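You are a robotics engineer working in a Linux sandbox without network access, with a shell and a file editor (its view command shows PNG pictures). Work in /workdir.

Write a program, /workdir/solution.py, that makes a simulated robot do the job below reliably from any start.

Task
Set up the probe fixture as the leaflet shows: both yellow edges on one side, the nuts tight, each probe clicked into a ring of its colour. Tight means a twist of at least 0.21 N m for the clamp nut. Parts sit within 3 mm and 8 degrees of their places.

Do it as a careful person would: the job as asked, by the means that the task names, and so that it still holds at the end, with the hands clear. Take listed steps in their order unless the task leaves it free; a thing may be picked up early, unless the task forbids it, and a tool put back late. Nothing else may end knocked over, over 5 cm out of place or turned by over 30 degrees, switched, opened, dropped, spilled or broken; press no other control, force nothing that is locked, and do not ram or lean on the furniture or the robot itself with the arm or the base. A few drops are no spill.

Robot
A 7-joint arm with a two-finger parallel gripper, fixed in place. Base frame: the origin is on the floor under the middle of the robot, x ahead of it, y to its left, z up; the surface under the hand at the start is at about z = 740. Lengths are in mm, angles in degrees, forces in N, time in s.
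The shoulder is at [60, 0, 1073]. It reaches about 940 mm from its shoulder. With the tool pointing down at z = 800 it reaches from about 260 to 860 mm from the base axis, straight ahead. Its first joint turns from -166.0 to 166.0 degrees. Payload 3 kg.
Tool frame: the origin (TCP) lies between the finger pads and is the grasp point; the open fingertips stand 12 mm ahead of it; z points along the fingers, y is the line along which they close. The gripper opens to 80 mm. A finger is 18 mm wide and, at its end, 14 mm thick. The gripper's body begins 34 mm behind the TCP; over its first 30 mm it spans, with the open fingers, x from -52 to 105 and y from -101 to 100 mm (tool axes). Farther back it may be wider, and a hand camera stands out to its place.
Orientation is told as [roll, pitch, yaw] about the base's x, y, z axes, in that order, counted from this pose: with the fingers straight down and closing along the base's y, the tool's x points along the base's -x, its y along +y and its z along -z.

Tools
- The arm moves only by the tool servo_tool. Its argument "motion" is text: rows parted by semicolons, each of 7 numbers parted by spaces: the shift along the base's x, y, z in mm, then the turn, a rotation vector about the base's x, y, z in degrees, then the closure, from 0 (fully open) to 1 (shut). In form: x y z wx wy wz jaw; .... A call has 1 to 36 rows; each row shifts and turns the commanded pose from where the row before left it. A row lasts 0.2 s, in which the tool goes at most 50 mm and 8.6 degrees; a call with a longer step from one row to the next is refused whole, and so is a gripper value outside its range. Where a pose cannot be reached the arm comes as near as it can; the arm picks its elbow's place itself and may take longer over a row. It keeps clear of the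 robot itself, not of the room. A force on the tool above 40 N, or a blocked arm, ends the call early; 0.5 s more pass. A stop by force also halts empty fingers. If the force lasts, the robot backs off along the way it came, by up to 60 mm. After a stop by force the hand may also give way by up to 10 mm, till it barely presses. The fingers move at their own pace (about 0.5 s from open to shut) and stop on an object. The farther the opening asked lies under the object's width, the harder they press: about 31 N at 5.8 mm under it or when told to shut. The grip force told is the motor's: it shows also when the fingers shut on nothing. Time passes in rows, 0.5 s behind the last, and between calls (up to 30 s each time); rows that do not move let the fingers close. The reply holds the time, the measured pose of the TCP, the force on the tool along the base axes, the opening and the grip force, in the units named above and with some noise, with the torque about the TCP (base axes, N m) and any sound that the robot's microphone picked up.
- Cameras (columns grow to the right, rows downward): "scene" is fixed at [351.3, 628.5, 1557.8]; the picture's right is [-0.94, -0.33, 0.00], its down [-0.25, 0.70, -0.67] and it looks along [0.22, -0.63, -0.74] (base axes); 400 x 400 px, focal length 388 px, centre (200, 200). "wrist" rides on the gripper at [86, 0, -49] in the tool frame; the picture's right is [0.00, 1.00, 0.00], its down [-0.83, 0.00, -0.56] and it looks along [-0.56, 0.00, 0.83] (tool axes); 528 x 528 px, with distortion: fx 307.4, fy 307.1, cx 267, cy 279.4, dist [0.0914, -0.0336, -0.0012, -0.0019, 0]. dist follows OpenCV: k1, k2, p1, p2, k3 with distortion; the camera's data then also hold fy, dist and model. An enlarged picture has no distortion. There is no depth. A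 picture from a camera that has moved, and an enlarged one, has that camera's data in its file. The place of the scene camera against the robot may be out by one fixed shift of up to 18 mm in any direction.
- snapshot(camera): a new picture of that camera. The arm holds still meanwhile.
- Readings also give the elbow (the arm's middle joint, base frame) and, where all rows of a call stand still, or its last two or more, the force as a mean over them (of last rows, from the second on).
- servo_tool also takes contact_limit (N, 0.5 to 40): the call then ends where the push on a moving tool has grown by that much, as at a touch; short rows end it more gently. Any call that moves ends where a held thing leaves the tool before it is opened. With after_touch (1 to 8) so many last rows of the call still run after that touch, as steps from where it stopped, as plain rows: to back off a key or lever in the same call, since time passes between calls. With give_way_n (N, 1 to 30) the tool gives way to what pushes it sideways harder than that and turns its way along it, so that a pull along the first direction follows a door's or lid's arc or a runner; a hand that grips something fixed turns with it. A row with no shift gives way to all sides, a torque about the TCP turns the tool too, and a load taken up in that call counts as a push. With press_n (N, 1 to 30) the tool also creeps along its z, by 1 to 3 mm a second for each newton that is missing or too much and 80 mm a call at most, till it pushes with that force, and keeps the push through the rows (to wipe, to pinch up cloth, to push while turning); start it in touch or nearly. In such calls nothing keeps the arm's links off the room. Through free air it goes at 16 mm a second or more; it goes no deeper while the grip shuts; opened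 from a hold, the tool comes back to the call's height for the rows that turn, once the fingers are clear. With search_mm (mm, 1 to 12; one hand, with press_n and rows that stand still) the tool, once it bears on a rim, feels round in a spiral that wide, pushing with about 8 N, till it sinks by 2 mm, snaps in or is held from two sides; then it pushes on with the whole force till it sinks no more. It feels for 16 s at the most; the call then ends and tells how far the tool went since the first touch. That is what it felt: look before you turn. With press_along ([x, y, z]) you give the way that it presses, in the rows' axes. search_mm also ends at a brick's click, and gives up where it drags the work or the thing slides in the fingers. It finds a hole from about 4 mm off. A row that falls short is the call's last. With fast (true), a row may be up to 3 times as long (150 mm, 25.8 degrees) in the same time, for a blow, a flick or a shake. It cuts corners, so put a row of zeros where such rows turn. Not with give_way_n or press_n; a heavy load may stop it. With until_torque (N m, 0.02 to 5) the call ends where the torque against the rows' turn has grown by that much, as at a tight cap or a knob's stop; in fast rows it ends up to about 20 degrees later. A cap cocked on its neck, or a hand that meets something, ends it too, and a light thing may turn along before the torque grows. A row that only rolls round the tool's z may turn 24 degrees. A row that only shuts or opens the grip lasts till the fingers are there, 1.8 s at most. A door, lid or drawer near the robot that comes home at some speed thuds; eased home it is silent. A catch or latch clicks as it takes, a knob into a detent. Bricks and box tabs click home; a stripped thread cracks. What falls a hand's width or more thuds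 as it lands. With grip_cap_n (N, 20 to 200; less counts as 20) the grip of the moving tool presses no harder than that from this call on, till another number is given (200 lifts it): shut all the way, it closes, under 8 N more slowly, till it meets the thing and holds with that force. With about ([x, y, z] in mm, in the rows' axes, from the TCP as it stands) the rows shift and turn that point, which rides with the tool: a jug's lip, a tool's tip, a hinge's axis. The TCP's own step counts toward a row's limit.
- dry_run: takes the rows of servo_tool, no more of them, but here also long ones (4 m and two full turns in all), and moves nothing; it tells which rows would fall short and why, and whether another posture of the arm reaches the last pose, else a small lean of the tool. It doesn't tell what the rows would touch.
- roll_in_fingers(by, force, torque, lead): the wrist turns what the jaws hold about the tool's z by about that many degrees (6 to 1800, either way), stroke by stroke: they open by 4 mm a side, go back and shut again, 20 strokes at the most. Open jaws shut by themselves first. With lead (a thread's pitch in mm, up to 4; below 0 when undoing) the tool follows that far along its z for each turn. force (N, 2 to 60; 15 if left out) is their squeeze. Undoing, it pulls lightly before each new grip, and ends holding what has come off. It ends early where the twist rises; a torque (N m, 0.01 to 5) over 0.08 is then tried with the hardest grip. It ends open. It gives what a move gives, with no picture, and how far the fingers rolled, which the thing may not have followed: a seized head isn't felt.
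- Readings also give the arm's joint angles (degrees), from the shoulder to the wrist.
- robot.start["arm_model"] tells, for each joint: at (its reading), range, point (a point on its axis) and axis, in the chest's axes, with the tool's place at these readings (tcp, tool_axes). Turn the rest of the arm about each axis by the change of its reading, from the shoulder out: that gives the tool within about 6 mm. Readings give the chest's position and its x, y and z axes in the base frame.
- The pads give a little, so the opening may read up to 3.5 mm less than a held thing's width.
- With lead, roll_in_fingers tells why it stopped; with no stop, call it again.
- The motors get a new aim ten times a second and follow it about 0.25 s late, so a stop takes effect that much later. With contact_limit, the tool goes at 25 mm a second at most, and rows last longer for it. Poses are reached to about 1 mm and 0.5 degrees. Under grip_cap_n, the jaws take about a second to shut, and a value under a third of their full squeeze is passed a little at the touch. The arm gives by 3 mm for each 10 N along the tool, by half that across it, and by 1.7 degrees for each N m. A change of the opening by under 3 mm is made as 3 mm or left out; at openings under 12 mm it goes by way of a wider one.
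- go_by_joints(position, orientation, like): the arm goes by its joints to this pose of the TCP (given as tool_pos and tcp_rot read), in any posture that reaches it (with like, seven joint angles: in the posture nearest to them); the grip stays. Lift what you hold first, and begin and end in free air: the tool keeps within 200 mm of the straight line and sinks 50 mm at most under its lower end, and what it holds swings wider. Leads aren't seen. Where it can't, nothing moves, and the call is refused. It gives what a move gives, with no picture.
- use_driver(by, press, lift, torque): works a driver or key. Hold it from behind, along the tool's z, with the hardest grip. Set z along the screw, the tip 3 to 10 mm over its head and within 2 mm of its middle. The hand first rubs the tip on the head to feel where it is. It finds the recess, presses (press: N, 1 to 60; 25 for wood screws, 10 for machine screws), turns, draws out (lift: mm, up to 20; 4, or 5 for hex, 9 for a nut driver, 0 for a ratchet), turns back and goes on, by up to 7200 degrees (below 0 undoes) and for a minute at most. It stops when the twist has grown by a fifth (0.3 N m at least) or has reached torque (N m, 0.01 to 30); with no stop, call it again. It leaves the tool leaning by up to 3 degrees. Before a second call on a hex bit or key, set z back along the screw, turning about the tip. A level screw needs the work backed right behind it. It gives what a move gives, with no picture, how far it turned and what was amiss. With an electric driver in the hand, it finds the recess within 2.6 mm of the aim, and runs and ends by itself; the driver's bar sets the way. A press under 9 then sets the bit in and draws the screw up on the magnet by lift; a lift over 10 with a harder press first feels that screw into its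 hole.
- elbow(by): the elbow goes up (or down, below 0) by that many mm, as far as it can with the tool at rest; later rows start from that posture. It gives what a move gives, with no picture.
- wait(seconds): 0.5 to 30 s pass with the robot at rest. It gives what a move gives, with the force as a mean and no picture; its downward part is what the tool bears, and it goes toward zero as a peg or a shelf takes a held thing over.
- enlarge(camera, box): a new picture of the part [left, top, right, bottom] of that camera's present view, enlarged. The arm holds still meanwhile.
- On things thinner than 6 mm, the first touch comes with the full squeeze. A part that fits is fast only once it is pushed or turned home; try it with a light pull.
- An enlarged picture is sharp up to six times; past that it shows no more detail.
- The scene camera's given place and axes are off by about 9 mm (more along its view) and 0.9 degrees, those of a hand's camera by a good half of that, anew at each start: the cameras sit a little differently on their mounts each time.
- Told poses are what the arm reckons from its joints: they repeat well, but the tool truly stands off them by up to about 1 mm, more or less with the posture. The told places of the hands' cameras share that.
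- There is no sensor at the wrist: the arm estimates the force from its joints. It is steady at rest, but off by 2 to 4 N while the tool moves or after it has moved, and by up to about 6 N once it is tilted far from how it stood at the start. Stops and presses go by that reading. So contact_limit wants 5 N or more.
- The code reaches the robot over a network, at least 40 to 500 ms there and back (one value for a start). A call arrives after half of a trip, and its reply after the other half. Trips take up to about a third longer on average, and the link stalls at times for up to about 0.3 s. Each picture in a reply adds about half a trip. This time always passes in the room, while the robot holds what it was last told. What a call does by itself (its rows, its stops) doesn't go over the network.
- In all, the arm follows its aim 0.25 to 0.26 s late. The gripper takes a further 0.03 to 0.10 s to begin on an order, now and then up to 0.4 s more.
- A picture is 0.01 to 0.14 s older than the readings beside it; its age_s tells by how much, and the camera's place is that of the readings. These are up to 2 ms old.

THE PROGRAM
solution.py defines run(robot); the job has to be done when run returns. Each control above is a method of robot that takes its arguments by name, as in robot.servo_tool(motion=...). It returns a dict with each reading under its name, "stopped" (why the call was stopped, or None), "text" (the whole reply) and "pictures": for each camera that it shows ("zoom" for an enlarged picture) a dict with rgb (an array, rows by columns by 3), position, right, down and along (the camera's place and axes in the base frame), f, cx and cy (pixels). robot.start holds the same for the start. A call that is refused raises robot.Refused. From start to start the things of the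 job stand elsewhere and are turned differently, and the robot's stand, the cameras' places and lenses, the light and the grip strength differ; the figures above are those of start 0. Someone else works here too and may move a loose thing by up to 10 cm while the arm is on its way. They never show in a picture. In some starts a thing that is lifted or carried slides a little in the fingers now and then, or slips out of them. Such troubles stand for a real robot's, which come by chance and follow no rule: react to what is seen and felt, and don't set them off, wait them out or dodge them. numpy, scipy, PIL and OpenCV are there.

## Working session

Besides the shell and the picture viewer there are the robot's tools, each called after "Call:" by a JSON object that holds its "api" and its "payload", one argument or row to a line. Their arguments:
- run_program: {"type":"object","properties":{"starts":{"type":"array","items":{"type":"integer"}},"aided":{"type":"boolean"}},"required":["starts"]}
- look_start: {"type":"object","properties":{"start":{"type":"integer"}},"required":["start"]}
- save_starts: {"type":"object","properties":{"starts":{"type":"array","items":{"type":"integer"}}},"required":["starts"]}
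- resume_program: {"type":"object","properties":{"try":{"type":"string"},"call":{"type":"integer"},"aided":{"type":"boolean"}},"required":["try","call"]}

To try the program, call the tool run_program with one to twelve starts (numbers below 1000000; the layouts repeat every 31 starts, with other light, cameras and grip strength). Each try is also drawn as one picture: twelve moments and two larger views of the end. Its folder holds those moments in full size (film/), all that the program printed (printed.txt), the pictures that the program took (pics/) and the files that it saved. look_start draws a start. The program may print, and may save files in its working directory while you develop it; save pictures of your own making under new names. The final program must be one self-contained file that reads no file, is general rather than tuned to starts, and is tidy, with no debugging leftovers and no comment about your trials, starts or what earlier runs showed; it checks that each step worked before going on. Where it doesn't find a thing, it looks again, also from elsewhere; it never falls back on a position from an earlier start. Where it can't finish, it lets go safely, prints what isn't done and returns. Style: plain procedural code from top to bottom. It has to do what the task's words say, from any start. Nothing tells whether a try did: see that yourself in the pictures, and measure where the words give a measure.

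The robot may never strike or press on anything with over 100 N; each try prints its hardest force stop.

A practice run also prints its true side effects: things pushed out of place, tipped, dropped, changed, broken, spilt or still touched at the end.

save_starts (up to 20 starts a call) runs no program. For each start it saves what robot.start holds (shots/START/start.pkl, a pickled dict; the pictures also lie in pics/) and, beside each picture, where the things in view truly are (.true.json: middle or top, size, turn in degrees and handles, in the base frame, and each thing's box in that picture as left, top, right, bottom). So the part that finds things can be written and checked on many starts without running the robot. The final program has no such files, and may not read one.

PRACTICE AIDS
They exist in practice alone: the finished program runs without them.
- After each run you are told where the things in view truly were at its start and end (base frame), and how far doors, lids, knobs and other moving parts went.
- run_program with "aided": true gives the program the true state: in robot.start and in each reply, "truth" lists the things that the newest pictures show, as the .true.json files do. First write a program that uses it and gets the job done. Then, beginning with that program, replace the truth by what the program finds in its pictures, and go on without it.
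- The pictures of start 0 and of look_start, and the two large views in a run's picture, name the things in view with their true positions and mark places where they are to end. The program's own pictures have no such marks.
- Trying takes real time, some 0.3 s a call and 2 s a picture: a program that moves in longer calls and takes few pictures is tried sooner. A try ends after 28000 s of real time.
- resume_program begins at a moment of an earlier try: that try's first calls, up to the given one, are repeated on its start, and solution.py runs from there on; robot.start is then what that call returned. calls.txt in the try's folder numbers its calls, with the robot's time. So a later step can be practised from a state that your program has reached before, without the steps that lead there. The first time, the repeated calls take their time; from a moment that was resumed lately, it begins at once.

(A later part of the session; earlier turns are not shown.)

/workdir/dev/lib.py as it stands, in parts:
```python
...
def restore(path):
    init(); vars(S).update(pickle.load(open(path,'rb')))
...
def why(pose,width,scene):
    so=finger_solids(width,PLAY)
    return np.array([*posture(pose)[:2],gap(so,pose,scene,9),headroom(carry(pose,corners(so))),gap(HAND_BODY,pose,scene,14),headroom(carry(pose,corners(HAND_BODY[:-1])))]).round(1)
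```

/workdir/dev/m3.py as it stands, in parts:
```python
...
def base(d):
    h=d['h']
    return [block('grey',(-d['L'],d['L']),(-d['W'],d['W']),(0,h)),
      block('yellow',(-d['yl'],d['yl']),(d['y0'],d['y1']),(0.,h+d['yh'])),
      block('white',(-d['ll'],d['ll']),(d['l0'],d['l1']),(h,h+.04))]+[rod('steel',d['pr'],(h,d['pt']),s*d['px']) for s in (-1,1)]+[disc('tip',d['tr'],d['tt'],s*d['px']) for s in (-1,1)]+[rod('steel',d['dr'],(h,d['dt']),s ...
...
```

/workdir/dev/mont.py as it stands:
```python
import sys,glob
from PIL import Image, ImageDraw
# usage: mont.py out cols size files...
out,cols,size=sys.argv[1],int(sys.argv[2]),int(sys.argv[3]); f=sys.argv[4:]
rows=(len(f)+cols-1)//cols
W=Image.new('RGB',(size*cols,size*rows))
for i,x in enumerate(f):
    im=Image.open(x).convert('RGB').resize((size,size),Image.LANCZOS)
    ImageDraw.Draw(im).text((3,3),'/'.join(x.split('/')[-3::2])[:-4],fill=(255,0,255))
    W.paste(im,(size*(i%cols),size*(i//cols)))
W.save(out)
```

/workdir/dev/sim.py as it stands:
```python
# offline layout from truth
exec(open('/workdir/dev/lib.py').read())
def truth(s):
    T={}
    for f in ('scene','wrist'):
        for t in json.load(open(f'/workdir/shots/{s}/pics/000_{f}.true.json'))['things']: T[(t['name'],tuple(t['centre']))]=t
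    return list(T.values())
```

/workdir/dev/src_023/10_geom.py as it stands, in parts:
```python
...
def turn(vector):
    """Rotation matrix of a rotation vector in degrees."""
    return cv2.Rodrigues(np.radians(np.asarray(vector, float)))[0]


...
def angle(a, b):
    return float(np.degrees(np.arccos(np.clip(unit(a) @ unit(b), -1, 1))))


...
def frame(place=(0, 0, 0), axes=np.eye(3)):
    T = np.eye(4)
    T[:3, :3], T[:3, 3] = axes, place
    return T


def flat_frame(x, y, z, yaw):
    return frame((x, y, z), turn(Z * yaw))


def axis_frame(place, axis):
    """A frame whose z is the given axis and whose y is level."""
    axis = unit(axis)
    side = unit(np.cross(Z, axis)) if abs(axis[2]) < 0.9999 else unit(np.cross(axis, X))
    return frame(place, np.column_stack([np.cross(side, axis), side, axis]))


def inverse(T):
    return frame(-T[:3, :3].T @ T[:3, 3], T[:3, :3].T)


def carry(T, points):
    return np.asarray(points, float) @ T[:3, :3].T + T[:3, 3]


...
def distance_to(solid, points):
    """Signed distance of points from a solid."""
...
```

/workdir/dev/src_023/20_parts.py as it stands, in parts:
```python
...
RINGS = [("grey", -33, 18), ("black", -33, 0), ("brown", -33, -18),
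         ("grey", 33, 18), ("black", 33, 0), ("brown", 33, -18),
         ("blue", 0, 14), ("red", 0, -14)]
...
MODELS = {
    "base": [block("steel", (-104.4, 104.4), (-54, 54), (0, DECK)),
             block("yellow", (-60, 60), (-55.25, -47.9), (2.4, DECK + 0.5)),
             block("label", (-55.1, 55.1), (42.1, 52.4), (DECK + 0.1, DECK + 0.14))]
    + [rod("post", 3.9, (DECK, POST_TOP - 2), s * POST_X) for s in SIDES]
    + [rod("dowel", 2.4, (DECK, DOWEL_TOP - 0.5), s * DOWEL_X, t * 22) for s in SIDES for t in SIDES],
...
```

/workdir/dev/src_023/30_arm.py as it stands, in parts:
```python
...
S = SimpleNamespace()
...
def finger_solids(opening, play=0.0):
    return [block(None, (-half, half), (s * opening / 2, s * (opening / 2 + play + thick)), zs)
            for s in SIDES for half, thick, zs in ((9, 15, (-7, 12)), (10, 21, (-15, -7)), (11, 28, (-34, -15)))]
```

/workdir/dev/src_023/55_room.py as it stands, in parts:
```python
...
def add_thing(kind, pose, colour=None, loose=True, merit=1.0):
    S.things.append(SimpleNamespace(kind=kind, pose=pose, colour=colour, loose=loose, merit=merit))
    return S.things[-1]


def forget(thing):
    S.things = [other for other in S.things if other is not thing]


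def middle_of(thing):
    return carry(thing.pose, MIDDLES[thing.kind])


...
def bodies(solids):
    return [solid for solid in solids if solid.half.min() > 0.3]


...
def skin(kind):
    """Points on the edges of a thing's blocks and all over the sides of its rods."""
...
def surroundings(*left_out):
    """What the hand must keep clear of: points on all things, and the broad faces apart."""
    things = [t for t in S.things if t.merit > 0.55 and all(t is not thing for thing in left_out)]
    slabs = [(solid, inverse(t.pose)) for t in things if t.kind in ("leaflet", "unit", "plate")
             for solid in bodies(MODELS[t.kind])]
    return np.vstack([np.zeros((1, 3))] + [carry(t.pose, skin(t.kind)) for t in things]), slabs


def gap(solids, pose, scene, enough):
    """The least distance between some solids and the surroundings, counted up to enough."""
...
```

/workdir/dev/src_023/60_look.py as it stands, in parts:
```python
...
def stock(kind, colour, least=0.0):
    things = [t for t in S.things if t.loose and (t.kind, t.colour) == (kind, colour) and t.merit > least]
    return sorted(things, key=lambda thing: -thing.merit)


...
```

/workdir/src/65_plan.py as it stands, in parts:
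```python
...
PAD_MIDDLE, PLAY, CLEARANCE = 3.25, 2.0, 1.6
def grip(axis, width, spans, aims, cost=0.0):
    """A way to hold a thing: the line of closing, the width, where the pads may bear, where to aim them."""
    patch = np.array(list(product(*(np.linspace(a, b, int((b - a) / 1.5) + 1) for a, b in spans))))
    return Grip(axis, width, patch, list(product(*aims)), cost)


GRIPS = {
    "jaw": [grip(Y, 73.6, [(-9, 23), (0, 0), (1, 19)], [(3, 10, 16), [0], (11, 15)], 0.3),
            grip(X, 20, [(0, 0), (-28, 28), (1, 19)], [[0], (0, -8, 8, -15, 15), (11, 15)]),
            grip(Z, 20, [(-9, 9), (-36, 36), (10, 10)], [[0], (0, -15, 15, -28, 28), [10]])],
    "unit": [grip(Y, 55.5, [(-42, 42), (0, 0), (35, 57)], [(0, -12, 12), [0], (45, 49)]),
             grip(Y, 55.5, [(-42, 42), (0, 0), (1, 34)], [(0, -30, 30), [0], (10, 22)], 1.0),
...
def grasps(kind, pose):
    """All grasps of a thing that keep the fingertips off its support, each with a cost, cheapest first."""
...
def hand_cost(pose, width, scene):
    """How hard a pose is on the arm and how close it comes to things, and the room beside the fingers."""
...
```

```bash
cd /workdir && python dev/mont.py /tmp/m.png 3 520 runs/024_start29/o143_examine.jpg runs/024_start29/o158_measure_grip.jpg runs/024_start29/o228_measure_grip.jpg runs/024_start29/o258_insert.jpg runs/024_start29/o277_examine.jpg runs/024_start29/o292_insert.jpg; f(){ echo "== $1"; awk -F'[][]' -v a=$2 -v b=$3 '$2>=a && $2<=b' runs/024_start$1/log.txt | cut -c1-250; }; f 1 140 260
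```

```text
== 1
[141]  fit follow_fixture base 0.8 d [-0.21 -0.16  0.39] w [ 0.  0. -0.]
[141]  fit confirm unit 0.89 d [0.56 0.38 1.1 ] w [-0.2  0.7  0.1]
[141]  fit confirm unit 0.82 d [ 0.47  0.59 -1.87] w [-0.6  0.6  0.1]
[141]  fit confirm unit 0.68 d [ 0.2   0.34 -2.6 ] w [-1.1  0.3  0.1]
[141]  fit confirm unit 0.49 d [-0.09  0.03 -1.76] w [1.7 0.1 0.4]
[141]  confirmed unit [ 0.  0. 14.] z[0. 0. 1.] yaw0.0 cpu 36 real 282 t 207.1
[141] == done unit
[147] examine tube None True 0.76 [-507.4 -132.3    7. ] z[0.61 0.79 0.01] yaw169.0
[147] pick tube cost 3.21 w 18 spare 9 hand [-496.6 -118.3   16.4] z[ 0.44  0.57 -0.7 ] yaw52.3 ->  [-86.    9.2  66.2] z[-0.   -0.71 -0.71] yaw90.0
[150]  fit pick tube 0.82 d [0.08 0.04 0.02] w [0.  0.  0.2]
[153]  settle [-0.37 -0.13  0.3 ] [-0.18 -0.05 -0.16]
[154]    servo_tool {'contact_limit': 8} z 755.1 F [0.2, 2.1, 2.7] w 29.6 
[156] TROUBLE in pick the fingers did not keep the tube hand [-496.3 -117.9   45.8] z[ 0.43  0.57 -0.7 ] yaw52.5 [35.7, 43.3, 20.1, 105.8, -73.5, 63.5, -37.6]
[157]    servo_tool {} z 786.1 F [0.2, 2.0, 0.2] w 0.0 stopped in row 1: the held thing left the tool; the commanded pose is now the measured one
[160]  fit measure_grip tube 0.0 d [ 0.  0. -0.] w [ 0. -0.  0.]
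[160]  fit measure_grip tube 0.0 d [ 0.  0. -0.] w [ 0. -0. -0.]
[160]  fit measure_grip tube 0.0 d [ 0. -0. -0.] w [ 0.  0. -0.]
[160]  fit measure_grip tube 0.0 d [-0. -0. -0.] w [-0. -0. -0.]
[160]  fit measure_grip tube 0.0 d [ 0. -0.  0.] w [-0. -0. -0.]
[160]  fit measure_grip tube 0.0 d [ 0. -0. -0.] w [-0. -0. -0.]
[160]  fit measure_grip tube 0.0 d [ 0. -0. -0.] w [ 0.  0. -0.]
[160]  fit measure_grip tube 0.0 d [-0. -0. -0.] w [-0. -0. -0.]
[160]  fit measure_grip tube 0.0 d [0. 0. 0.] w [-0. -0. -0.]
[160]  fit measure_grip tube 0.0 d [-0. -0. -0.] w [-0.  0. -0.]
[160]  fit measure_grip tube 0.0 d [ 0. -0. -0.] w [ 0. -0.  0.]
[160]  fit measure_grip tube 0.0 d [-0. -0. -0.] w [ 0.  0. -0.]
[160]  fit measure_grip tube 0.0 d [ 0.02 -0.    0.01] w [ 0.  0. -0.]
[160]  fit measure_grip tube 0.0 d [-0.  0. -0.] w [-0.  0.  0.]
[160]  fit measure_grip tube 0.0 d [ 0. -0. -0.] w [ 0. -0. -0.]
[160]  fit measure_grip tube 0.0 d [0. 0. 0.] w [0. 0. 0.]
[160]  fit measure_grip tube 0.0 d [ 0. -0. -0.] w [-0.  0.  0.]
[160]  fit measure_grip tube 0.0 d [ 0. -0. -0.] w [-0. -0.  0.]
[160]  fit measure_grip tube 0.0 d [-0.  0.  0.] w [-0. -0. -0.]
[160]  fit measure_grip tube 0.0 d [ 0. -0. -0.] w [-0.  0. -0.]
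[160]  fit measure_grip tube 0.0 d [-0. -0.  0.] w [-0. -0. -0.]
[160]  fit measure_grip tube 0.0 d [0. 0. 0.] w [-0.  0.  0.]
[161]    servo_tool {'contact_limit': 8} z 755.6 F [1.1, 2.3, 2.3] w 0.0 
[166] survey [  80. -135.    0.] 160 tube nut:80 nut:77 blue:76 brown:74 grey:69 black:69 grey:66 brown:60 plate:64 tube:62 red:72 black:66 tube:44 tube:44 tube:40 tube:37 tube:35
[172] examine tube None False 0.44 [-38.2 -38.6  24.4] z[ 1.   -0.   -0.03] yaw-1.8
[178] examine tube None False 0.44 [86.2 -6.8 13.3] z[ 0.01 -0.    1.  ] yaw90.0
[184] examine tube None False 0.4 [ 58.9 -30.4  13.7] z[ 0.02 -0.02  1.  ] yaw90.0
[190] examine tube None False 0.37 [ 43.4 -46.   24.2] z[ 1.    0.01 -0.01] yaw11.4
[196] examine tube None True 0.58 [ 98.  -53.4   2. ] z[-0.05  0.98  0.2 ] yaw-91.9
[200]  fit follow_fixture base 0.86 d [-0.2  -0.38  0.21] w [ 0.   0.  -0.1]
[206] examine tube None False 2.0 [ 97.7 -53.1   2. ] z[-0.05  0.98  0.2 ] yaw-91.8
[209] survey [ 96. -19.   0.] 160 tube nut:80 nut:77 blue:76 brown:74 grey:69 black:69 grey:66 brown:60 plate:64 tube:62 red:72 black:66 tube:46 tube:43 tube:38
[215] examine tube None True 0.66 [-419.2   76.7    7.9] z[-0.01 -0.    1.  ] yaw79.3
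[215] pick tube cost 1.23 w 18 spare 9 hand [-419.5   76.5   75.1] z[ 0.01  0.   -1.  ] yaw-105.0 ->  [-86.   -0.   81.2] z[ 0. -0. -1.] yaw-135.0
[218]  fit pick tube 0.96 d [0.25 0.59 0.08] w [ 0.1  0.2 -0.1]
[218]  settle [-0.07 -0.27  0.85] [-0.1   0.21 -0.25]
[219]    servo_tool {'contact_limit': 8} z 813.3 F [0.2, 0.5, 1.1] w 30.9 
[221]  picked w 16.6 F [-0.7, 0.1, -0.3] 27.8
[224]  fit measure_grip tube 0.98 d [ 0.66 -0.13 -0.82] w [ 0.4  0.4 -0. ]
[224]  guide base [-0.31  0.03  0.14] 0.76
[228]  settle [-0.19  0.42  0.01] [0.01 0.24 0.13]
[229]    servo_tool {'contact_limit': 8} z 908.6 F [-0.3, 0.4, 2.4] w 16.2 
[230]    servo_tool {'contact_limit': 8} z 899.2 F [0.0, 1.2, 2.8] w 16.2 stopped in row 5: the force on the tool changed by as much as was asked; the commanded pose now lies on the row's line, as far along as the tool got
[231]    servo_tool {'contact_limit': 8} z 899.2 F [-0.6, 1.3, 2.5] w 16.2 stopped in row 2: the force on the tool changed by as much as was asked; the commanded pose now lies on the row's line, as far along as the tool got
[232]    servo_tool {'press_n': 8, 'search_mm': 2, 'press_along': [0, 0, -1]} z 819.5 F [-0.7, 0.9, 2.8] w 16.2 mean force: [-0.24, 0.85, 2.73] | the tool went since the first touch: [0.4, 0.5, -79.7]
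[232]  sink True left 1.2 off [ 0.51 -0.78]
[232]  inserted, left 1.36
[238]  fit follow_fixture base 0.89 d [-0.16 -0.25  0.15] w [ 0.   0.  -0.1]
[238]  fit confirm tube 0.89 d [0.34 0.05 1.35] w [-0.3  0.   0. ]
[238]  fit confirm tube 0.89 d [ 0.25  0.22 -2.25] w [-0.4 -0.  -0. ]
[238]  fit confirm tube 0.66 d [ 0.3   0.18 -0.3 ] w [ 0.1  0.3 -0. ]
[238]  fit confirm tube 0.69 d [ 0.31  0.17 -0.16] w [ 0.   0.2 -0. ]
[238]  confirmed tube [-86.  -0.  14.] z[0. 0. 1.] yaw45.1 cpu 60 real 422 t 341.1
[238] == done tube
[244] examine tube None False 0.46 [98.7 57.8 23.8] z[-0.01 -1.   -0.02] yaw-90.4
[250] examine tube None True 0.54 [102.5  49.9   0.2] z[-1.   -0.03  0.09] yaw-0.7
[250] TROUBLE in fetch the hand cannot get at the tube hand [ 69.8  57.  205.1] z[ 0.04 -0.13 -0.99] yaw-73.7 [30.4, 37.2, -50.7, 99.6, 26.4, 64.6, -45.2]
[254]  fit follow_fixture base 0.81 d [ 0.08 -1.    0.22] w [0.  0.  0.1]
[260] examine tube None True 0.89 [101.4  46.2  -0.4] z[-1.   -0.01  0.09] yaw-0.6
[260] TROUBLE in fetch the hand cannot get at the tube hand [ 74.9  52.8 184.3] z[-0.14 -0.04 -0.99] yaw-163.2 [33.6, 43.4, -59.2, 101.5, 47.2, 67.8, 30.0]
```

View /tmp/m.png

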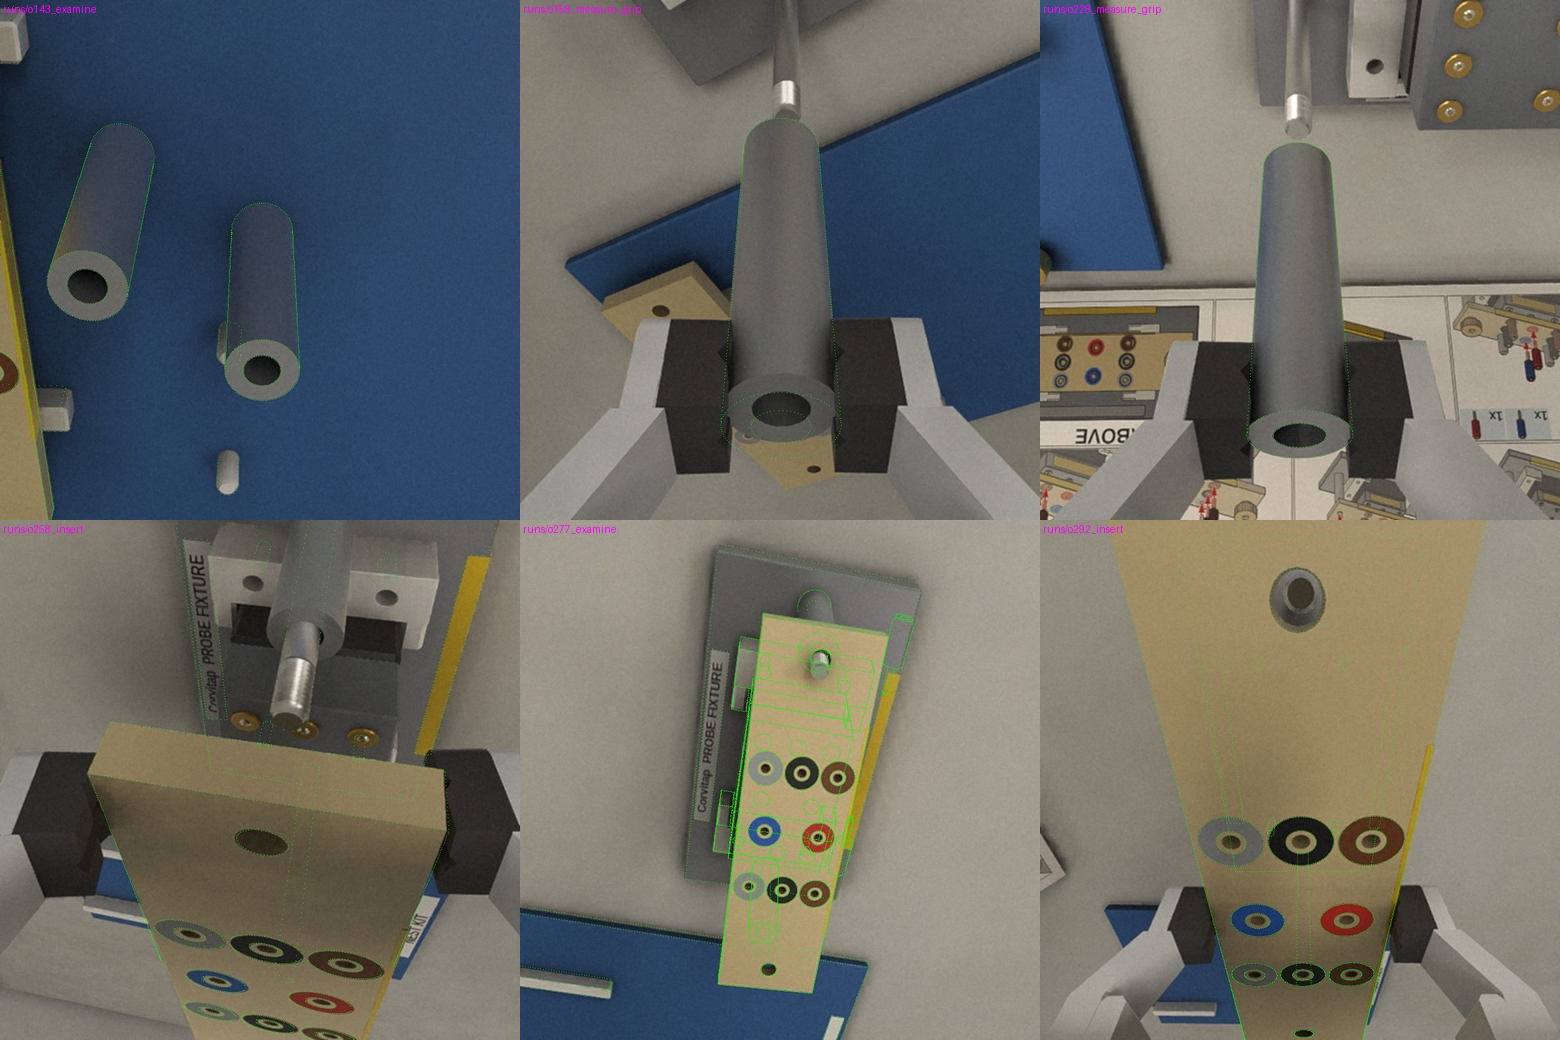

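```bash
cd /workdir && cat > dev/t23.py <<'E'
exec(open('/workdir/dev/lib.py').read())
def both(axis,*a): return [grip(axis,*a),grip(-axis,*a)]
GRIPS['probe']=[grip(Y, 12, [(0, 0), (0, 0), (19, 44)], [[0], [0], (14, 17, 21, 26, 32, 36, 39, 42,46,49)]),
              grip(Y, 4, [(0, 0), (0, 0), (2, 19)], [[0], [0], (-3,0,3, 7)], 1.5)]+both(Z,45,[(-2,2),(-2,2),(22.5,22.5)],[[0],(0,-5,5),[22.5]],2.0)
for s,c in ((0,'brown'),(21,'blue'),(7,'grey')):
    restore(f'runs/024_start{s}/end.pkl'); B=S.base.pose; S.failed_grasps=[]
    j=stock('probe',c)[0]; sc=surroundings(j)
    R=[]
    for cost,at,src,w in grasps('probe',j.pose):
        on=inverse(src)@at
        R.append((why(at,w,sc),w,on,cost))
    print(s,c,len(R))
    for w in (12,4,45):
        for r in sorted([r for r in R if r[1]==w],key=lambda r:-r[0][2])[:3]: print('  ',w,r[0],r[2][:3,3].round(1),r[2][:3,2].round(2),round(r[3],1))
E
python dev/t23.py
```

```text
0 brown 418
   12 [ 0.  50.  -1.9  1.6  9.2 29.2] [-10.5   0.   27.6] [ 0.87 -0.   -0.5 ] 1.2
   12 [  0.9 -85.   -1.9   1.6   9.9   9.9] [10.5  0.  27.6] [-0.87 -0.   -0.5 ] 1.2
   12 [  0.7 -85.   -2.1   1.6  14.   24.7] [10.1  0.  27.3] [-0.92  0.   -0.38] 0.9
   4 [  0.  104.    2.    1.6  14.   45.2] [-8.8 -0.  -3.4] [ 0.99 -0.    0.13] 3.5
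   4 [  0.  -76.    2.    1.6  14.   45.2] [ 8.8  0.  -3.4] [-0.99 -0.    0.13] 3.5
   4 [  0.  113.    1.3   1.6  14.   38.5] [-9.6  0.  -3.8] [0.97 0.   0.26] 4.3
   45 [  0.2 -61.    6.9   1.6  14.   32.4] [-10.3   6.2  22.5] [ 0.92 -0.38 -0.  ] 3.8
   45 [  0.2 119.    6.9   1.6  14.   37.5] [-10.3   6.2  22.5] [ 0.92 -0.38 -0.  ] 3.8
   45 [  0.2 -61.    6.9   1.6  14.   32.4] [10.3 -6.2 22.5] [-0.92  0.38 -0.  ] 3.8
21 blue 418
   12 [  0.  -10.   -1.5   1.6  14.   47.6] [-7.2 -0.  21. ] [1. 0. 0.] 0.7
   12 [  0.  170.   -1.5   1.6  14.   47.6] [ 7.2  0.  21. ] [-1.  0. -0.] 0.7
   12 [ 0.  -7.  -2.1  1.6 14.  45.2] [-8.3 -0.  21.4] [ 0.99  0.   -0.13] 0.8
   4 [  0.  -13.   -4.7   1.6  14.   45.3] [-8.1  0.  -3.4] [0.99 0.   0.13] 3.5
   4 [  0.  167.   -4.7   1.6  14.   45.3] [ 8.1 -0.  -3.4] [-0.99  0.    0.13] 3.5
   4 [  0.  -22.   -4.9   1.6  14.   39.2] [-9.   0.  -3.9] [0.97 0.   0.26] 3.6
   45 [ 0.  44.  -6.2  1.6 10.1 20.1] [-10.3   2.   22.5] [ 0.79 -0.61 -0.  ] 4.0
   45 [ 0.  44.  -6.2  1.6 10.1 20.1] [10.3 -2.  22.5] [-0.79  0.61  0.  ] 4.0
   45 [   1.3 -103.    -6.2    1.6   10.1   -6.3] [-10.3   2.   22.5] [ 0.79 -0.61  0.  ] 4.0
7 grey 392
   12 [ 0.  17.  -2.3  1.6 14.  47.6] [-8.2  0.  46. ] [ 1. -0.  0.] 1.3
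   12 [  0.4 176.   -2.3   1.6  14.   47.6] [ 8.2  0.  46. ] [-1.  0. -0.] 1.3
   12 [ 0.  14.  -2.9  1.6 14.  45.3] [-9.2  0.  46.4] [ 0.99  0.   -0.13] 1.1
   4 [ 0.  14.  -0.1  1.6 14.  45.3] [-9.3 -0.  -2.6] [ 0.99  0.   -0.13] 4.1
   4 [  0.4 176.   -0.1   1.6  14.   45.3] [ 9.3  0.  -2.6] [-0.99 -0.   -0.13] 4.1
   4 [ 0.  17.  -0.4  1.6 14.  47.6] [-8.2  0.  -3. ] [ 1. -0.  0.] 4.1
   45 [  0.  -40.   -2.    1.6   0.4  20.1] [11.2 -3.  22.5] [-0.79 -0.61 -0.  ] 4.2
   45 [  0.  140.   -2.    1.6  -2.6  -5.4] [11.2 -3.  22.5] [-0.79 -0.61 -0.  ] 4.2
   45 [  0.  -40.   -2.    1.6   0.4  20.1] [-11.2   3.   22.5] [ 0.79  0.61 -0.  ] 4.2
```

```bash
cd /workdir && cat > dev/t24.py <<'E'
exec(open('/workdir/dev/sim.py').read())
def both(axis,*a): return [grip(axis,*a),grip(-axis,*a)]
GRIPS['probe']=[grip(Y, 12, [(0, 0), (0, 0), (19, 44)], [[0], [0], (14, 17, 21, 26, 32, 36, 39, 42,46,49)]),
              grip(Y, 4, [(0, 0), (0, 0), (2, 19)], [[0], [0], (-3,0,3, 7)], 1.5)]+both(Z,45,[(-2,2),(-2,2),(22.5,22.5)],[[0],(0,-5,5),[22.5]],2.0)
rng=np.random.default_rng(int(sys.argv[1]))
def can(t):
    sc=surroundings(t)
    if not hasattr(t,'G'): t.G=[g for g in grasps('probe',t.pose) if angle(g[1][:3,2],-Z)<32]
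    for c,at,src,w in t.G:
        if gap(finger_solids(w,PLAY),at,sc,2)>0.6 and np.isfinite(hand_cost(at,w,sc)[0]): return w
for s in range(31):
    T=truth(s); S.things=[]; S.held=None
    b=[t for t in T if t['name']=='fixture base'][0]
    S.base=add_thing('base',flat_frame(*b['centre'][:2],740,b['yaw']),loose=False)
    P=[t for t in T if t['name'].endswith(' probe') and t['tilt']>45]
    if len(P)<3: print(s,'upright'); continue
    loc_=carry(inverse(S.base.pose),[t['centre'] for t in P]); side=np.sign(np.median(loc_[:,0]))
    best=None
    for k in range(150):
        board=S.base.pose@flat_frame(side*(310+rng.uniform(-3,20)),38+rng.uniform(-4,4),0,rng.uniform(-1,3))
        poses=[axis_frame(np.array(t['centre'])-22.5*d,d) for t in P for d in [turn(Z*(t['yaw']+rng.choice([90,-90])))@X]]
        pts=carry(inverse(board),np.vstack([carry(p,skin('probe')) for p in poses]))
        g=min(distance_to(so,pts).min() for so in bodies(MODELS['probe board'])[1:])
        if best is None or g>best[0]: best=(g,board,poses)
        if g>0: break
    add_thing('probe board',best[1],loose=False)
    for t,p in zip(P,best[2]): add_thing('probe',p,t['name'].split()[0])
    for t in T:
        if t['name']=='clamp nut': pass
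    out=[]
    for colour,_,_ in RINGS:
        c=stock('probe',colour)
        if not c: out.append('-'); continue
        t=c[0]; o=''
        while not (w:=can(t)):
            near=sorted([n for n in S.things if n.loose and n is not t and np.linalg.norm(middle_of(n)-middle_of(t))<75],key=lambda n:np.linalg.norm(middle_of(n)-middle_of(t)))
            n=next((n for n in near if can(n)),None)
            if n is None: break
            forget(n); o+='m'
        out.append(o+str(w or 'FAIL')); forget(t)
    print(s,side,round(best[0],1),*out,flush=True)
E
(python dev/t24.py 1 > /tmp/a1 &  python dev/t24.py 2 > /tmp/a2; wait); paste /tmp/a1 /tmp/a2 | column -t -s$'\t'
```

```text
Traceback (most recent call last):
  File "/workdir/dev/t24.py", line 13, in <module>
    b=[t for t in T if t['name']=='fixture base'][0]
      ~~~~~~~~~~~~~~~~~~~~~~~~~~~~~~~~~~~~~~~~~~~^^^
IndexError: list index out of range
Traceback (most recent call last):
  File "/workdir/dev/t24.py", line 13, in <module>
    b=[t for t in T if t['name']=='fixture base'][0]
      ~~~~~~~~~~~~~~~~~~~~~~~~~~~~~~~~~~~~~~~~~~~^^^
IndexError: list index out of range
bash: column: command not found
```

```bash
cd /workdir && python - <<'E'
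import re
s=open('dev/t24.py').read()
s=s.replace("    b=[t for t in T if t['name']=='fixture base'][0]\n","    b=[t for t in T if t['name']=='fixture base']\n    if not b: print(s,'no base'); continue\n    b=b[0]\n")
open('dev/t24.py','w').write(s)
E
(python dev/t24.py 1 > /tmp/a1 &  python dev/t24.py 2 > /tmp/a2; wait); paste /tmp/a1 /tmp/a2
```

```text
0 no base	0 no base
1 no base	1 no base
2 no base	2 no base
3 no base	3 no base
4 no base	4 no base
5 no base	5 no base
6 no base	6 no base
7 1.0 0.8 4 12 12 m12 - 12 45 -	7 1.0 0.0 12 12 12 m4 - 12 45 -
8 no base	8 no base
9 no base	9 no base
10 no base	10 no base
11 no base	11 no base
12 no base	12 no base
13 no base	13 no base
14 no base	14 no base
15 1.0 3.5 12 12 m12 12 12 12 - -	15 1.0 3.0 12 12 m12 12 12 - - 12
16 no base	16 no base
17 no base	17 no base
18 no base	18 no base
19 1.0 1.8 12 12 12 45 12 12 12 12	19 1.0 0.3 4 12 12 12 12 12 12 4
20 no base	20 no base
21 no base	21 no base
22 no base	22 no base
23 no base	23 no base
24 no base	24 no base
25 no base	25 no base
26 no base	26 no base
27 no base	27 no base
28 no base	28 no base
29 no base	29 no base
30 no base	30 no base
```

```bash
cd /workdir && python - <<'E'
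exec(open('/workdir/dev/sim.py').read())
for s in range(31):
    T=truth(s)
    P=[t for t in T if t['name'].endswith(' probe')]
    print(s,len(T),len(P),sum(t['tilt']>45 for t in P),[ (t['name'][:9],[int(v) for v in t['centre'][:2]],int(t['yaw'])) for t in T if t['name'] in('probe plate','clamp nut') or 'base' in t['name'] or 'fixture' in t['name']])
E
```

```text
0 16 8 8 [('probe pla', [767, 297], -87), ('clamp nut', [731, -201], 25), ('clamp nut', [671, -239], 159)]
1 16 8 8 [('probe pla', [755, 235], -90), ('clamp nut', [793, -403], 146), ('clamp nut', [736, -295], -11)]
2 16 8 8 [('probe pla', [755, 385], -90), ('clamp nut', [762, -211], 23), ('clamp nut', [776, -333], -178)]
3 16 8 8 [('probe pla', [752, 348], -87), ('clamp nut', [721, -156], -80), ('clamp nut', [749, -247], 131)]
4 16 8 8 [('probe pla', [286, 847], -43), ('clamp nut', [787, 400], 74), ('clamp nut', [674, 444], -151)]
5 16 8 8 [('probe pla', [755, 235], -90), ('clamp nut', [686, -268], 26), ('clamp nut', [764, -447], 34)]
6 16 8 8 [('probe pla', [755, 235], -90), ('clamp nut', [800, -243], 92), ('clamp nut', [689, -325], 64)]
7 16 7 7 [('probe pla', [755, 285], -90), ('clamp nut', [693, -272], -80), ('clamp nut', [783, -353], -82), ('fixture b', [620, -25], -90)]
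8 16 8 8 [('probe pla', [755, 285], -90), ('clamp nut', [790, -322], 128), ('clamp nut', [675, -250], 54)]
9 16 8 8 [('probe pla', [771, -297], -135), ('clamp nut', [295, -827], 145), ('clamp nut', [333, -672], -62)]
10 16 8 8 [('probe pla', [403, 735], -45), ('clamp nut', [695, 249], 145), ('clamp nut', [841, 206], -9)]
11 16 8 8 [('probe pla', [755, 335], -90), ('clamp nut', [779, -391], 179), ('clamp nut', [776, -288], -122)]
12 16 8 8 [('probe pla', [286, 851], -42), ('clamp nut', [799, 284], 142), ('clamp nut', [659, 528], -136)]
13 16 8 8 [('probe pla', [755, 435], -90), ('clamp nut', [822, -227], -78), ('clamp nut', [716, -57], -130)]
14 16 8 8 [('probe pla', [755, 435], -90), ('clamp nut', [779, -215], 42), ('clamp nut', [797, -106], 172)]
15 16 7 7 [('probe pla', [766, 285], -90), ('clamp nut', [785, -466], 5), ('clamp nut', [721, -262], -46), ('fixture b', [620, -25], -90)]
16 16 8 8 [('probe pla', [757, 233], -90), ('clamp nut', [678, -452], 57), ('clamp nut', [774, -450], -144)]
17 16 8 8 [('probe pla', [763, 375], -90), ('clamp nut', [808, -238], -151), ('clamp nut', [742, -230], 57)]
18 16 8 8 [('probe pla', [369, 762], -38), ('clamp nut', [730, 400], 96), ('clamp nut', [811, 220], -170)]
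19 16 8 8 [('probe pla', [280, 847], -42), ('clamp nut', [762, 305], 177), ('clamp nut', [787, 360], -124), ('fixture b', [421, 527], -45)]
20 16 8 8 [('probe pla', [764, 381], -90), ('clamp nut', [749, -296], 175), ('clamp nut', [657, -156], -63)]
21 16 8 8 [('probe pla', [755, 385], -90), ('clamp nut', [758, -222], 1), ('clamp nut', [745, -366], 173)]
22 16 8 8 [('probe pla', [311, 837], -51), ('clamp nut', [753, 462], -32), ('clamp nut', [786, 315], -166)]
23 16 8 8 [('probe pla', [740, 306], -98), ('clamp nut', [775, -254], 74), ('clamp nut', [784, -382], 88)]
24 16 8 8 [('probe pla', [755, 285], -90), ('clamp nut', [794, -415], 127), ('clamp nut', [786, -217], -30)]
25 16 8 7 [('probe pla', [763, 351], -89), ('clamp nut', [559, -393], 112), ('clamp nut', [797, -297], -113)]
26 16 8 8 [('probe pla', [403, 735], -45), ('clamp nut', [774, 265], -11), ('clamp nut', [827, 359], -149)]
27 16 8 8 [('probe pla', [368, 770], -47), ('clamp nut', [791, 363], 4), ('clamp nut', [675, 370], -86)]
28 16 8 8 [('probe pla', [755, 235], -90), ('clamp nut', [681, -243], 1), ('clamp nut', [772, -513], -111)]
29 16 8 7 [('probe pla', [321, 827], -47), ('clamp nut', [779, 349], -159), ('clamp nut', [714, 463], -24)]
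30 16 8 8 [('probe pla', [755, 185], -90), ('clamp nut', [741, -532], -161), ('clamp nut', [683, -348], 77)]
```

```bash
cd /workdir && python - <<'E'
s=open('dev/t24.py').read()
a=s.index("    b=[t for t in T if t['name']=='fixture base']"); b=s.index("    P=[t for t in T")
s=s[:a]+"""    b=[t for t in T if t['name']=='probe plate'][0]
    S.base=add_thing('base',flat_frame(*b['centre'][:2],740,45*round(b['yaw']/45))@frame((310,-135,0)),loose=False)
"""+s[b:]
s=s.replace("rng.uniform(-3,20)),38+rng.uniform(-4,4)","rng.uniform(-10,20)),38+rng.uniform(-8,8)")
open('dev/t24.py','w').write(s)
E
(python dev/t24.py 1 > /tmp/a1 &  python dev/t24.py 2 > /tmp/a2; wait); paste /tmp/a1 /tmp/a2
```

```text
0 1.0 4.3 12 12 4 12 12 12 12 12	0 1.0 3.9 12 12 4 12 12 12 12 12
1 1.0 0.2 12 12 12 12 12 12 12 12	1 1.0 0.6 12 12 12 4 12 12 12 12
2 1.0 4.5 12 12 4 12 12 12 12 12	2 1.0 4.1 12 12 12 12 12 12 12 12
3 1.0 2.6 12 12 45 12 12 12 45 12	3 1.0 0.0 12 12 12 12 12 12 45 12
4 1.0 0.3 12 12 12 12 12 12 12 12	4 1.0 2.4 12 12 12 4 12 12 12 12
5 1.0 0.2 12 12 12 12 12 12 12 12	5 1.0 2.8 12 12 12 12 4 12 12 12
6 1.0 -0.3 12 12 12 12 12 12 12 12	6 1.0 0.2 12 4 12 12 12 12 12 12
7 1.0 1.4 12 12 12 m12 - 12 45 -	7 1.0 1.0 4 12 12 m12 - 12 45 -
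8 1.0 1.1 12 12 12 12 12 12 12 12	8 1.0 1.3 12 12 12 12 12 12 12 12
9 1.0 2.1 12 45 12 12 12 12 12 12	9 1.0 7.5 12 12 4 12 12 12 12 4
10 1.0 0.9 12 12 4 4 12 45 12 45	10 1.0 3.6 12 12 12 4 12 45 12 12
11 1.0 3.2 12 12 12 12 12 12 4 12	11 1.0 0.1 12 12 12 12 12 4 12 12
12 1.0 1.6 m12 12 12 12 12 4 12 -	12 1.0 2.4 m12 12 12 12 12 12 12 -
13 1.0 2.3 12 12 12 12 12 12 12 12	13 1.0 1.2 12 12 12 12 12 12 12 12
14 1.0 2.8 12 12 12 12 45 12 12 12	14 1.0 1.5 12 12 12 12 45 12 12 12
15 1.0 2.0 12 12 4 12 12 12 - 12	15 1.0 2.8 12 12 4 12 12 12 - 12
16 1.0 0.4 12 12 4 12 12 12 12 12	16 1.0 1.5 12 12 12 4 12 12 12 12
17 1.0 2.2 12 12 12 12 12 12 12 12	17 1.0 0.4 12 12 12 m12 12 12 - 12
18 1.0 0.9 12 12 45 12 12 12 12 12	18 1.0 1.6 45 12 4 12 12 12 12 12
19 1.0 0.4 12 12 12 12 12 12 12 45	19 1.0 3.0 12 12 12 12 12 12 12 45
20 1.0 0.6 12 12 12 12 12 4 12 12	20 1.0 0.2 12 12 12 12 12 12 12 12
21 1.0 0.5 12 12 12 12 12 12 m45 -	21 1.0 0.4 12 12 12 12 12 12 m45 -
22 1.0 1.3 12 12 4 12 12 12 12 12	22 1.0 1.8 12 12 4 12 12 4 12 12
23 1.0 0.7 12 4 12 12 FAIL 12 12 12	23 1.0 0.3 12 12 12 12 45 12 12 12
24 1.0 1.3 4 12 12 12 12 12 12 12	24 1.0 1.7 12 12 12 4 12 12 12 12
25 1.0 2.0 12 12 12 - 12 4 12 12	25 1.0 2.6 12 12 12 - 12 12 12 12
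26 1.0 2.3 12 12 12 12 12 12 12 12	26 1.0 4.6 12 12 12 12 12 45 12 12
27 1.0 0.4 12 12 12 4 12 12 12 12	27 1.0 0.1 12 4 m12 4 4 12 - 12
28 1.0 1.0 12 12 12 12 12 12 12 12	28 1.0 1.4 12 12 12 12 12 12 12 12
29 1.0 2.3 12 12 12 - 12 12 12 12	29 1.0 0.1 12 12 12 - 12 12 12 12
30 1.0 2.9 12 12 4 12 12 12 12 12	30 1.0 1.8 12 12 4 12 12 12 12 12
```

```bash
cd /workdir && f(){ echo "== $1"; awk -F'[][]' -v a=$2 -v b=$3 '$2>=a && $2<=b' runs/024_start$1/log.txt | grep -v "fit measure_grip .* 0.0 " | cut -c1-230; }; f 25 57 66; f 25 138 149; f 25 554 562; f 25 685 698; f 25 769 828; sed -n '272,276p' runs/024_start12/calls.txt | cut -c1-400
```

```text
== 25
[57] examine jaw None True 0.82 [-293.1 -146.1   -0.4] z[0. 0. 1.] yaw71.0
[57] pick jaw cost 1.53 w 73.6 spare 9 hand [-291.6 -142.1   17.6] z[-0.13 -0.36 -0.92] yaw-109.0 ->  [50.3 -0.  32. ] z[ 0.38 -0.   -0.92] yaw-0.0
[60]  fit pick jaw 0.9 d [ 0.24 -0.25 -0.05] w [-0.  -0.1 -0. ]
[61]  settle [ 0.14 -0.07 -0.19] [ 0.31 -0.05 -0.13]
[62]    servo_tool {'contact_limit': 8} z 758.1 F [0.4, 0.3, 1.7] w 80.1 
[64]    servo_tool {} z 787.7 F [-1.2, 0.8, -0.5] w 0.0 stopped in row 3: the held thing left the tool; the commanded pose is now the measured one
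[64] TROUBLE in pick the fingers did not keep the jaw hand [-291.1 -142.4   47.9] z[-0.13 -0.36 -0.92] yaw-109.2 [43.4, 31.3, -10.3, 119.6, 31.5, 48.4, 27.8]
== 25
[138] examine tube None True 0.61 [-309.9   81.7    8.2] z[ 0. -0.  1.] yaw-90.2
[138] pick tube cost 1.24 w 18 spare 9 hand [-309.8   81.7   75.5] z[-0.  0. -1.] yaw-15.2 ->  [-86.    0.   81.2] z[ 0.  0. -1.] yaw59.8
[141]  fit pick tube 1.0 d [ 0.03 -0.36  0.01] w [0. 0. 0.]
[144]  settle [ 0.38  0.52 -0.03] [ 0.04 -0.05 -0.45]
[145]    servo_tool {'contact_limit': 8} z 815.2 F [1.5, 0.5, 1.2] w 30.3 
[147]    servo_tool {} z 844.9 F [0.8, 0.0, 0.0] w 0.0 stopped in row 3: the held thing left the tool; the commanded pose is now the measured one
[147] TROUBLE in pick the fingers did not keep the tube hand [-308.8   81.8  105.3] z[ 0.01 -0.   -1.  ] yaw-15.1 [27.4, 46.4, 0.2, 82.8, -0.5, 51.0, -47.2]
== 25
[554] examine probe black True 0.82 [467.3   4.9   6. ] z[-0.53 -0.84  0.01] yaw0.6
[554] pick probe cost 4.73 w 12 spare 2.4 hand [456.1 -12.8  13.7] z[-0.01 -0.01 -1.  ] yaw-122.3 ->  [-113.1 -131.    13.3] z[-0.  0. -1.] yaw-150.1
[557]  fit pick probe 0.91 d [-0.5   0.08 -0.02] w [-0.  -0.  -0.3]
[558]  settle [ 0.25 -0.05  0.16] [-0.08  0.13  0.17]
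[559]    servo_tool {'contact_limit': 8} z 760.5 F [0.8, 0.2, 0.8] w 18.5 
[560] TROUBLE in pick the fingers did not keep the probe hand [457.3 -12.6  24.2] z[-0.01 -0.01 -1.  ] yaw-122.4 [-13.4, 56.9, -30.5, 86.2, 35.8, 47.5, -25.2]
== 25
[685] examine probe blue True 0.79 [327.3  34.1  14. ] z[-0.99 -0.1  -0.02] yaw101.4
[685] pick probe cost 4.03 w 12 spare 3.0 hand [301.4  31.6  21.7] z[ 0.02  0.   -1.  ] yaw5.5 ->  [-117.3 -133.5   14. ] z[-0. -0. -1.] yaw30.0
[688]  fit pick probe 0.94 d [0.15 0.51 0.01] w [ 0.   0.  -0.1]
[690]  settle [-0.1   0.24  0.03] [-0.03  0.01 -0.21]
[691]    servo_tool {'contact_limit': 8} z 761.6 F [0.9, 1.1, 3.4] w 17.7 
[693]  picked w 10.5 F [1.1, 0.4, -0.1] 40.7
[695]    servo_tool {} z 874.1 F [1.2, -0.2, 1.6] w 0.0 heard: thud | stopped in row 18: the held thing left the tool; the commanded pose is now the measured one
[695] TROUBLE in travel the arm did not get to its pose hand [-117.5 -132.8  134.8] z[-0.01  0.   -1.  ] yaw30.2 [-26.5, 6.5, 43.6, 147.3, -9.2, 28.0, -95.2]
== 25
[769]  fit pick probe 0.95 d [-0.44 -0.11  0.  ] w [ 0.   0.  -0.1]
[772]  settle [-0.02  0.24 -0.64] [-0.13  0.11 -0.13]
[773]    servo_tool {'contact_limit': 8} z 756.0 F [-0.1, 2.8, 1.8] w 22.3 
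[775]  picked w 10.5 F [0.4, 1.9, -1.4] 40.9
[778]  fit measure_grip probe 0.7 d [ 0.    0.01 -0.06] w [-0.  -1.1  0. ]
[778]  guide plate [-0.03 -0.23  0.12] 0.88
[782]  settle [-1.08  0.03 -0.08] [0.13 0.18 0.07]
[783]    servo_tool {'contact_limit': 8} z 874.8 F [-1.0, 1.2, 1.7] w 10.5 stopped in row 6: the force on the tool changed by as much as was asked; the commanded pose now lies on the row's line, as far along as the tool got
[784]    servo_tool {'contact_limit': 8} z 874.4 F [-0.1, 1.0, 1.9] w 10.5 stopped in row 4: the force on the tool changed by as much as was asked; the commanded pose now lies on the row's line, as far along as the tool got
[784]  sink False left 7.8 off [ 0.52 -0.07]
[788]  fit measure_grip probe 0.75 d [0.03 0.05 0.  ] w [-0.2 -0.3  0. ]
[788]  guide plate [-0.04 -0.23  0.26] 0.88
[792]  settle [0.31 0.3  0.16] [ 0.24 -0.2  -0.44]
[793]    servo_tool {'contact_limit': 8} z 869.8 F [-0.2, 0.4, 5.3] w 10.5 
[794]    servo_tool {'contact_limit': 8} z 864.5 F [-0.4, 1.1, 6.2] w 10.5 
[794]  sink True left -1.7 off [-0.09  0.  ]
[794]  inserted, left -1.46
[795]    servo_tool {'contact_limit': 8} z 862.4 F [-1.6, 1.9, 5.1] w 10.5 
[799]  settle [ 0.23 -0.12  0.68] [ 0.25  0.12 -0.41]
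[800]    servo_tool {'contact_limit': 8} z 881.4 F [0.3, 1.6, 2.3] w 0.0 
[801]    servo_tool {'contact_limit': 24.0} z 876.3 F [0.4, 1.5, 5.0] w 0.0 stopped in row 10: the force on the tool changed by as much as was asked; the commanded pose now lies on the row's line, as far along as the tool got
[806]  fit follow_fixture plate 0.79 d [-0.45 -0.33 -0.09] w [ 0.   0.  -0.1]
[806]  fit confirm probe 0.45 d [ 0.05 -0.07 -0.29] w [ 0.1 -0.  -0. ]
[806]  fit confirm probe 0.91 d [ 0.02 -0.08  0.94] w [0.1 0.4 0. ]
[806]  fit confirm probe 0.91 d [-0.17 -0.08 -2.67] w [0.1 0.2 0. ]
[806]  fit confirm probe 0.64 d [-0.26 -0.11 -3.39] w [-0.   1.1  0. ]
[806] TROUBLE in confirm the probe does not sit in its place hand [ -0.2 -27.  235.7] z[-0.01  0.13 -0.99] yaw-87.4 [16.3, 1.6, -13.6, 134.4, 1.0, 36.2, -0.7]
[810]  fit follow_fixture plate 0.92 d [-0.09 -0.02  0.02] w [0. 0. 0.]
[816] examine probe red True 0.8 [ -0.2 -13.6  79.5] z[ 0. -0.  1.] yaw-0.0
[821]  settle [ 0.25  0.26 -0.46] [-0.16  0.37  0.36]
[822]    servo_tool {'contact_limit': 8} z 881.1 F [0.5, 0.6, 2.2] w 0.0 
[823]    servo_tool {'contact_limit': 24.0} z 871.7 F [-3.2, -0.7, 21.2] w 0.0 heard: snap
[828]  fit follow_fixture plate 0.8 d [ 0.27  0.25 -0.09] w [ 0.  0. -0.]
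[828]  fit confirm probe 0.93 d [-0.04  0.05  0.02] w [-0.2  0.  -0. ]
[828]  fit confirm probe 0.92 d [-0.24  0.03 -3.58] w [-0.2 -0.2 -0. ]
[828]  fit confirm probe 0.56 d [0.08 0.05 1.38] w [0.3 0.6 0. ]
[828]  fit confirm probe 0.55 d [-0.06  0.06 -1.69] w [0.2 0.1 0. ]
[828]  confirmed probe [ -0. -14.  75.] z[0. 0. 1.] yaw-0.0 cpu 319 real 1932 t 1701.5
[828] == done red
272 500.8 s dry_run
273 504.0 s servo_tool
274 504.1 s dry_run
275 504.9 s servo_tool
276 505.0 s enlarge
```

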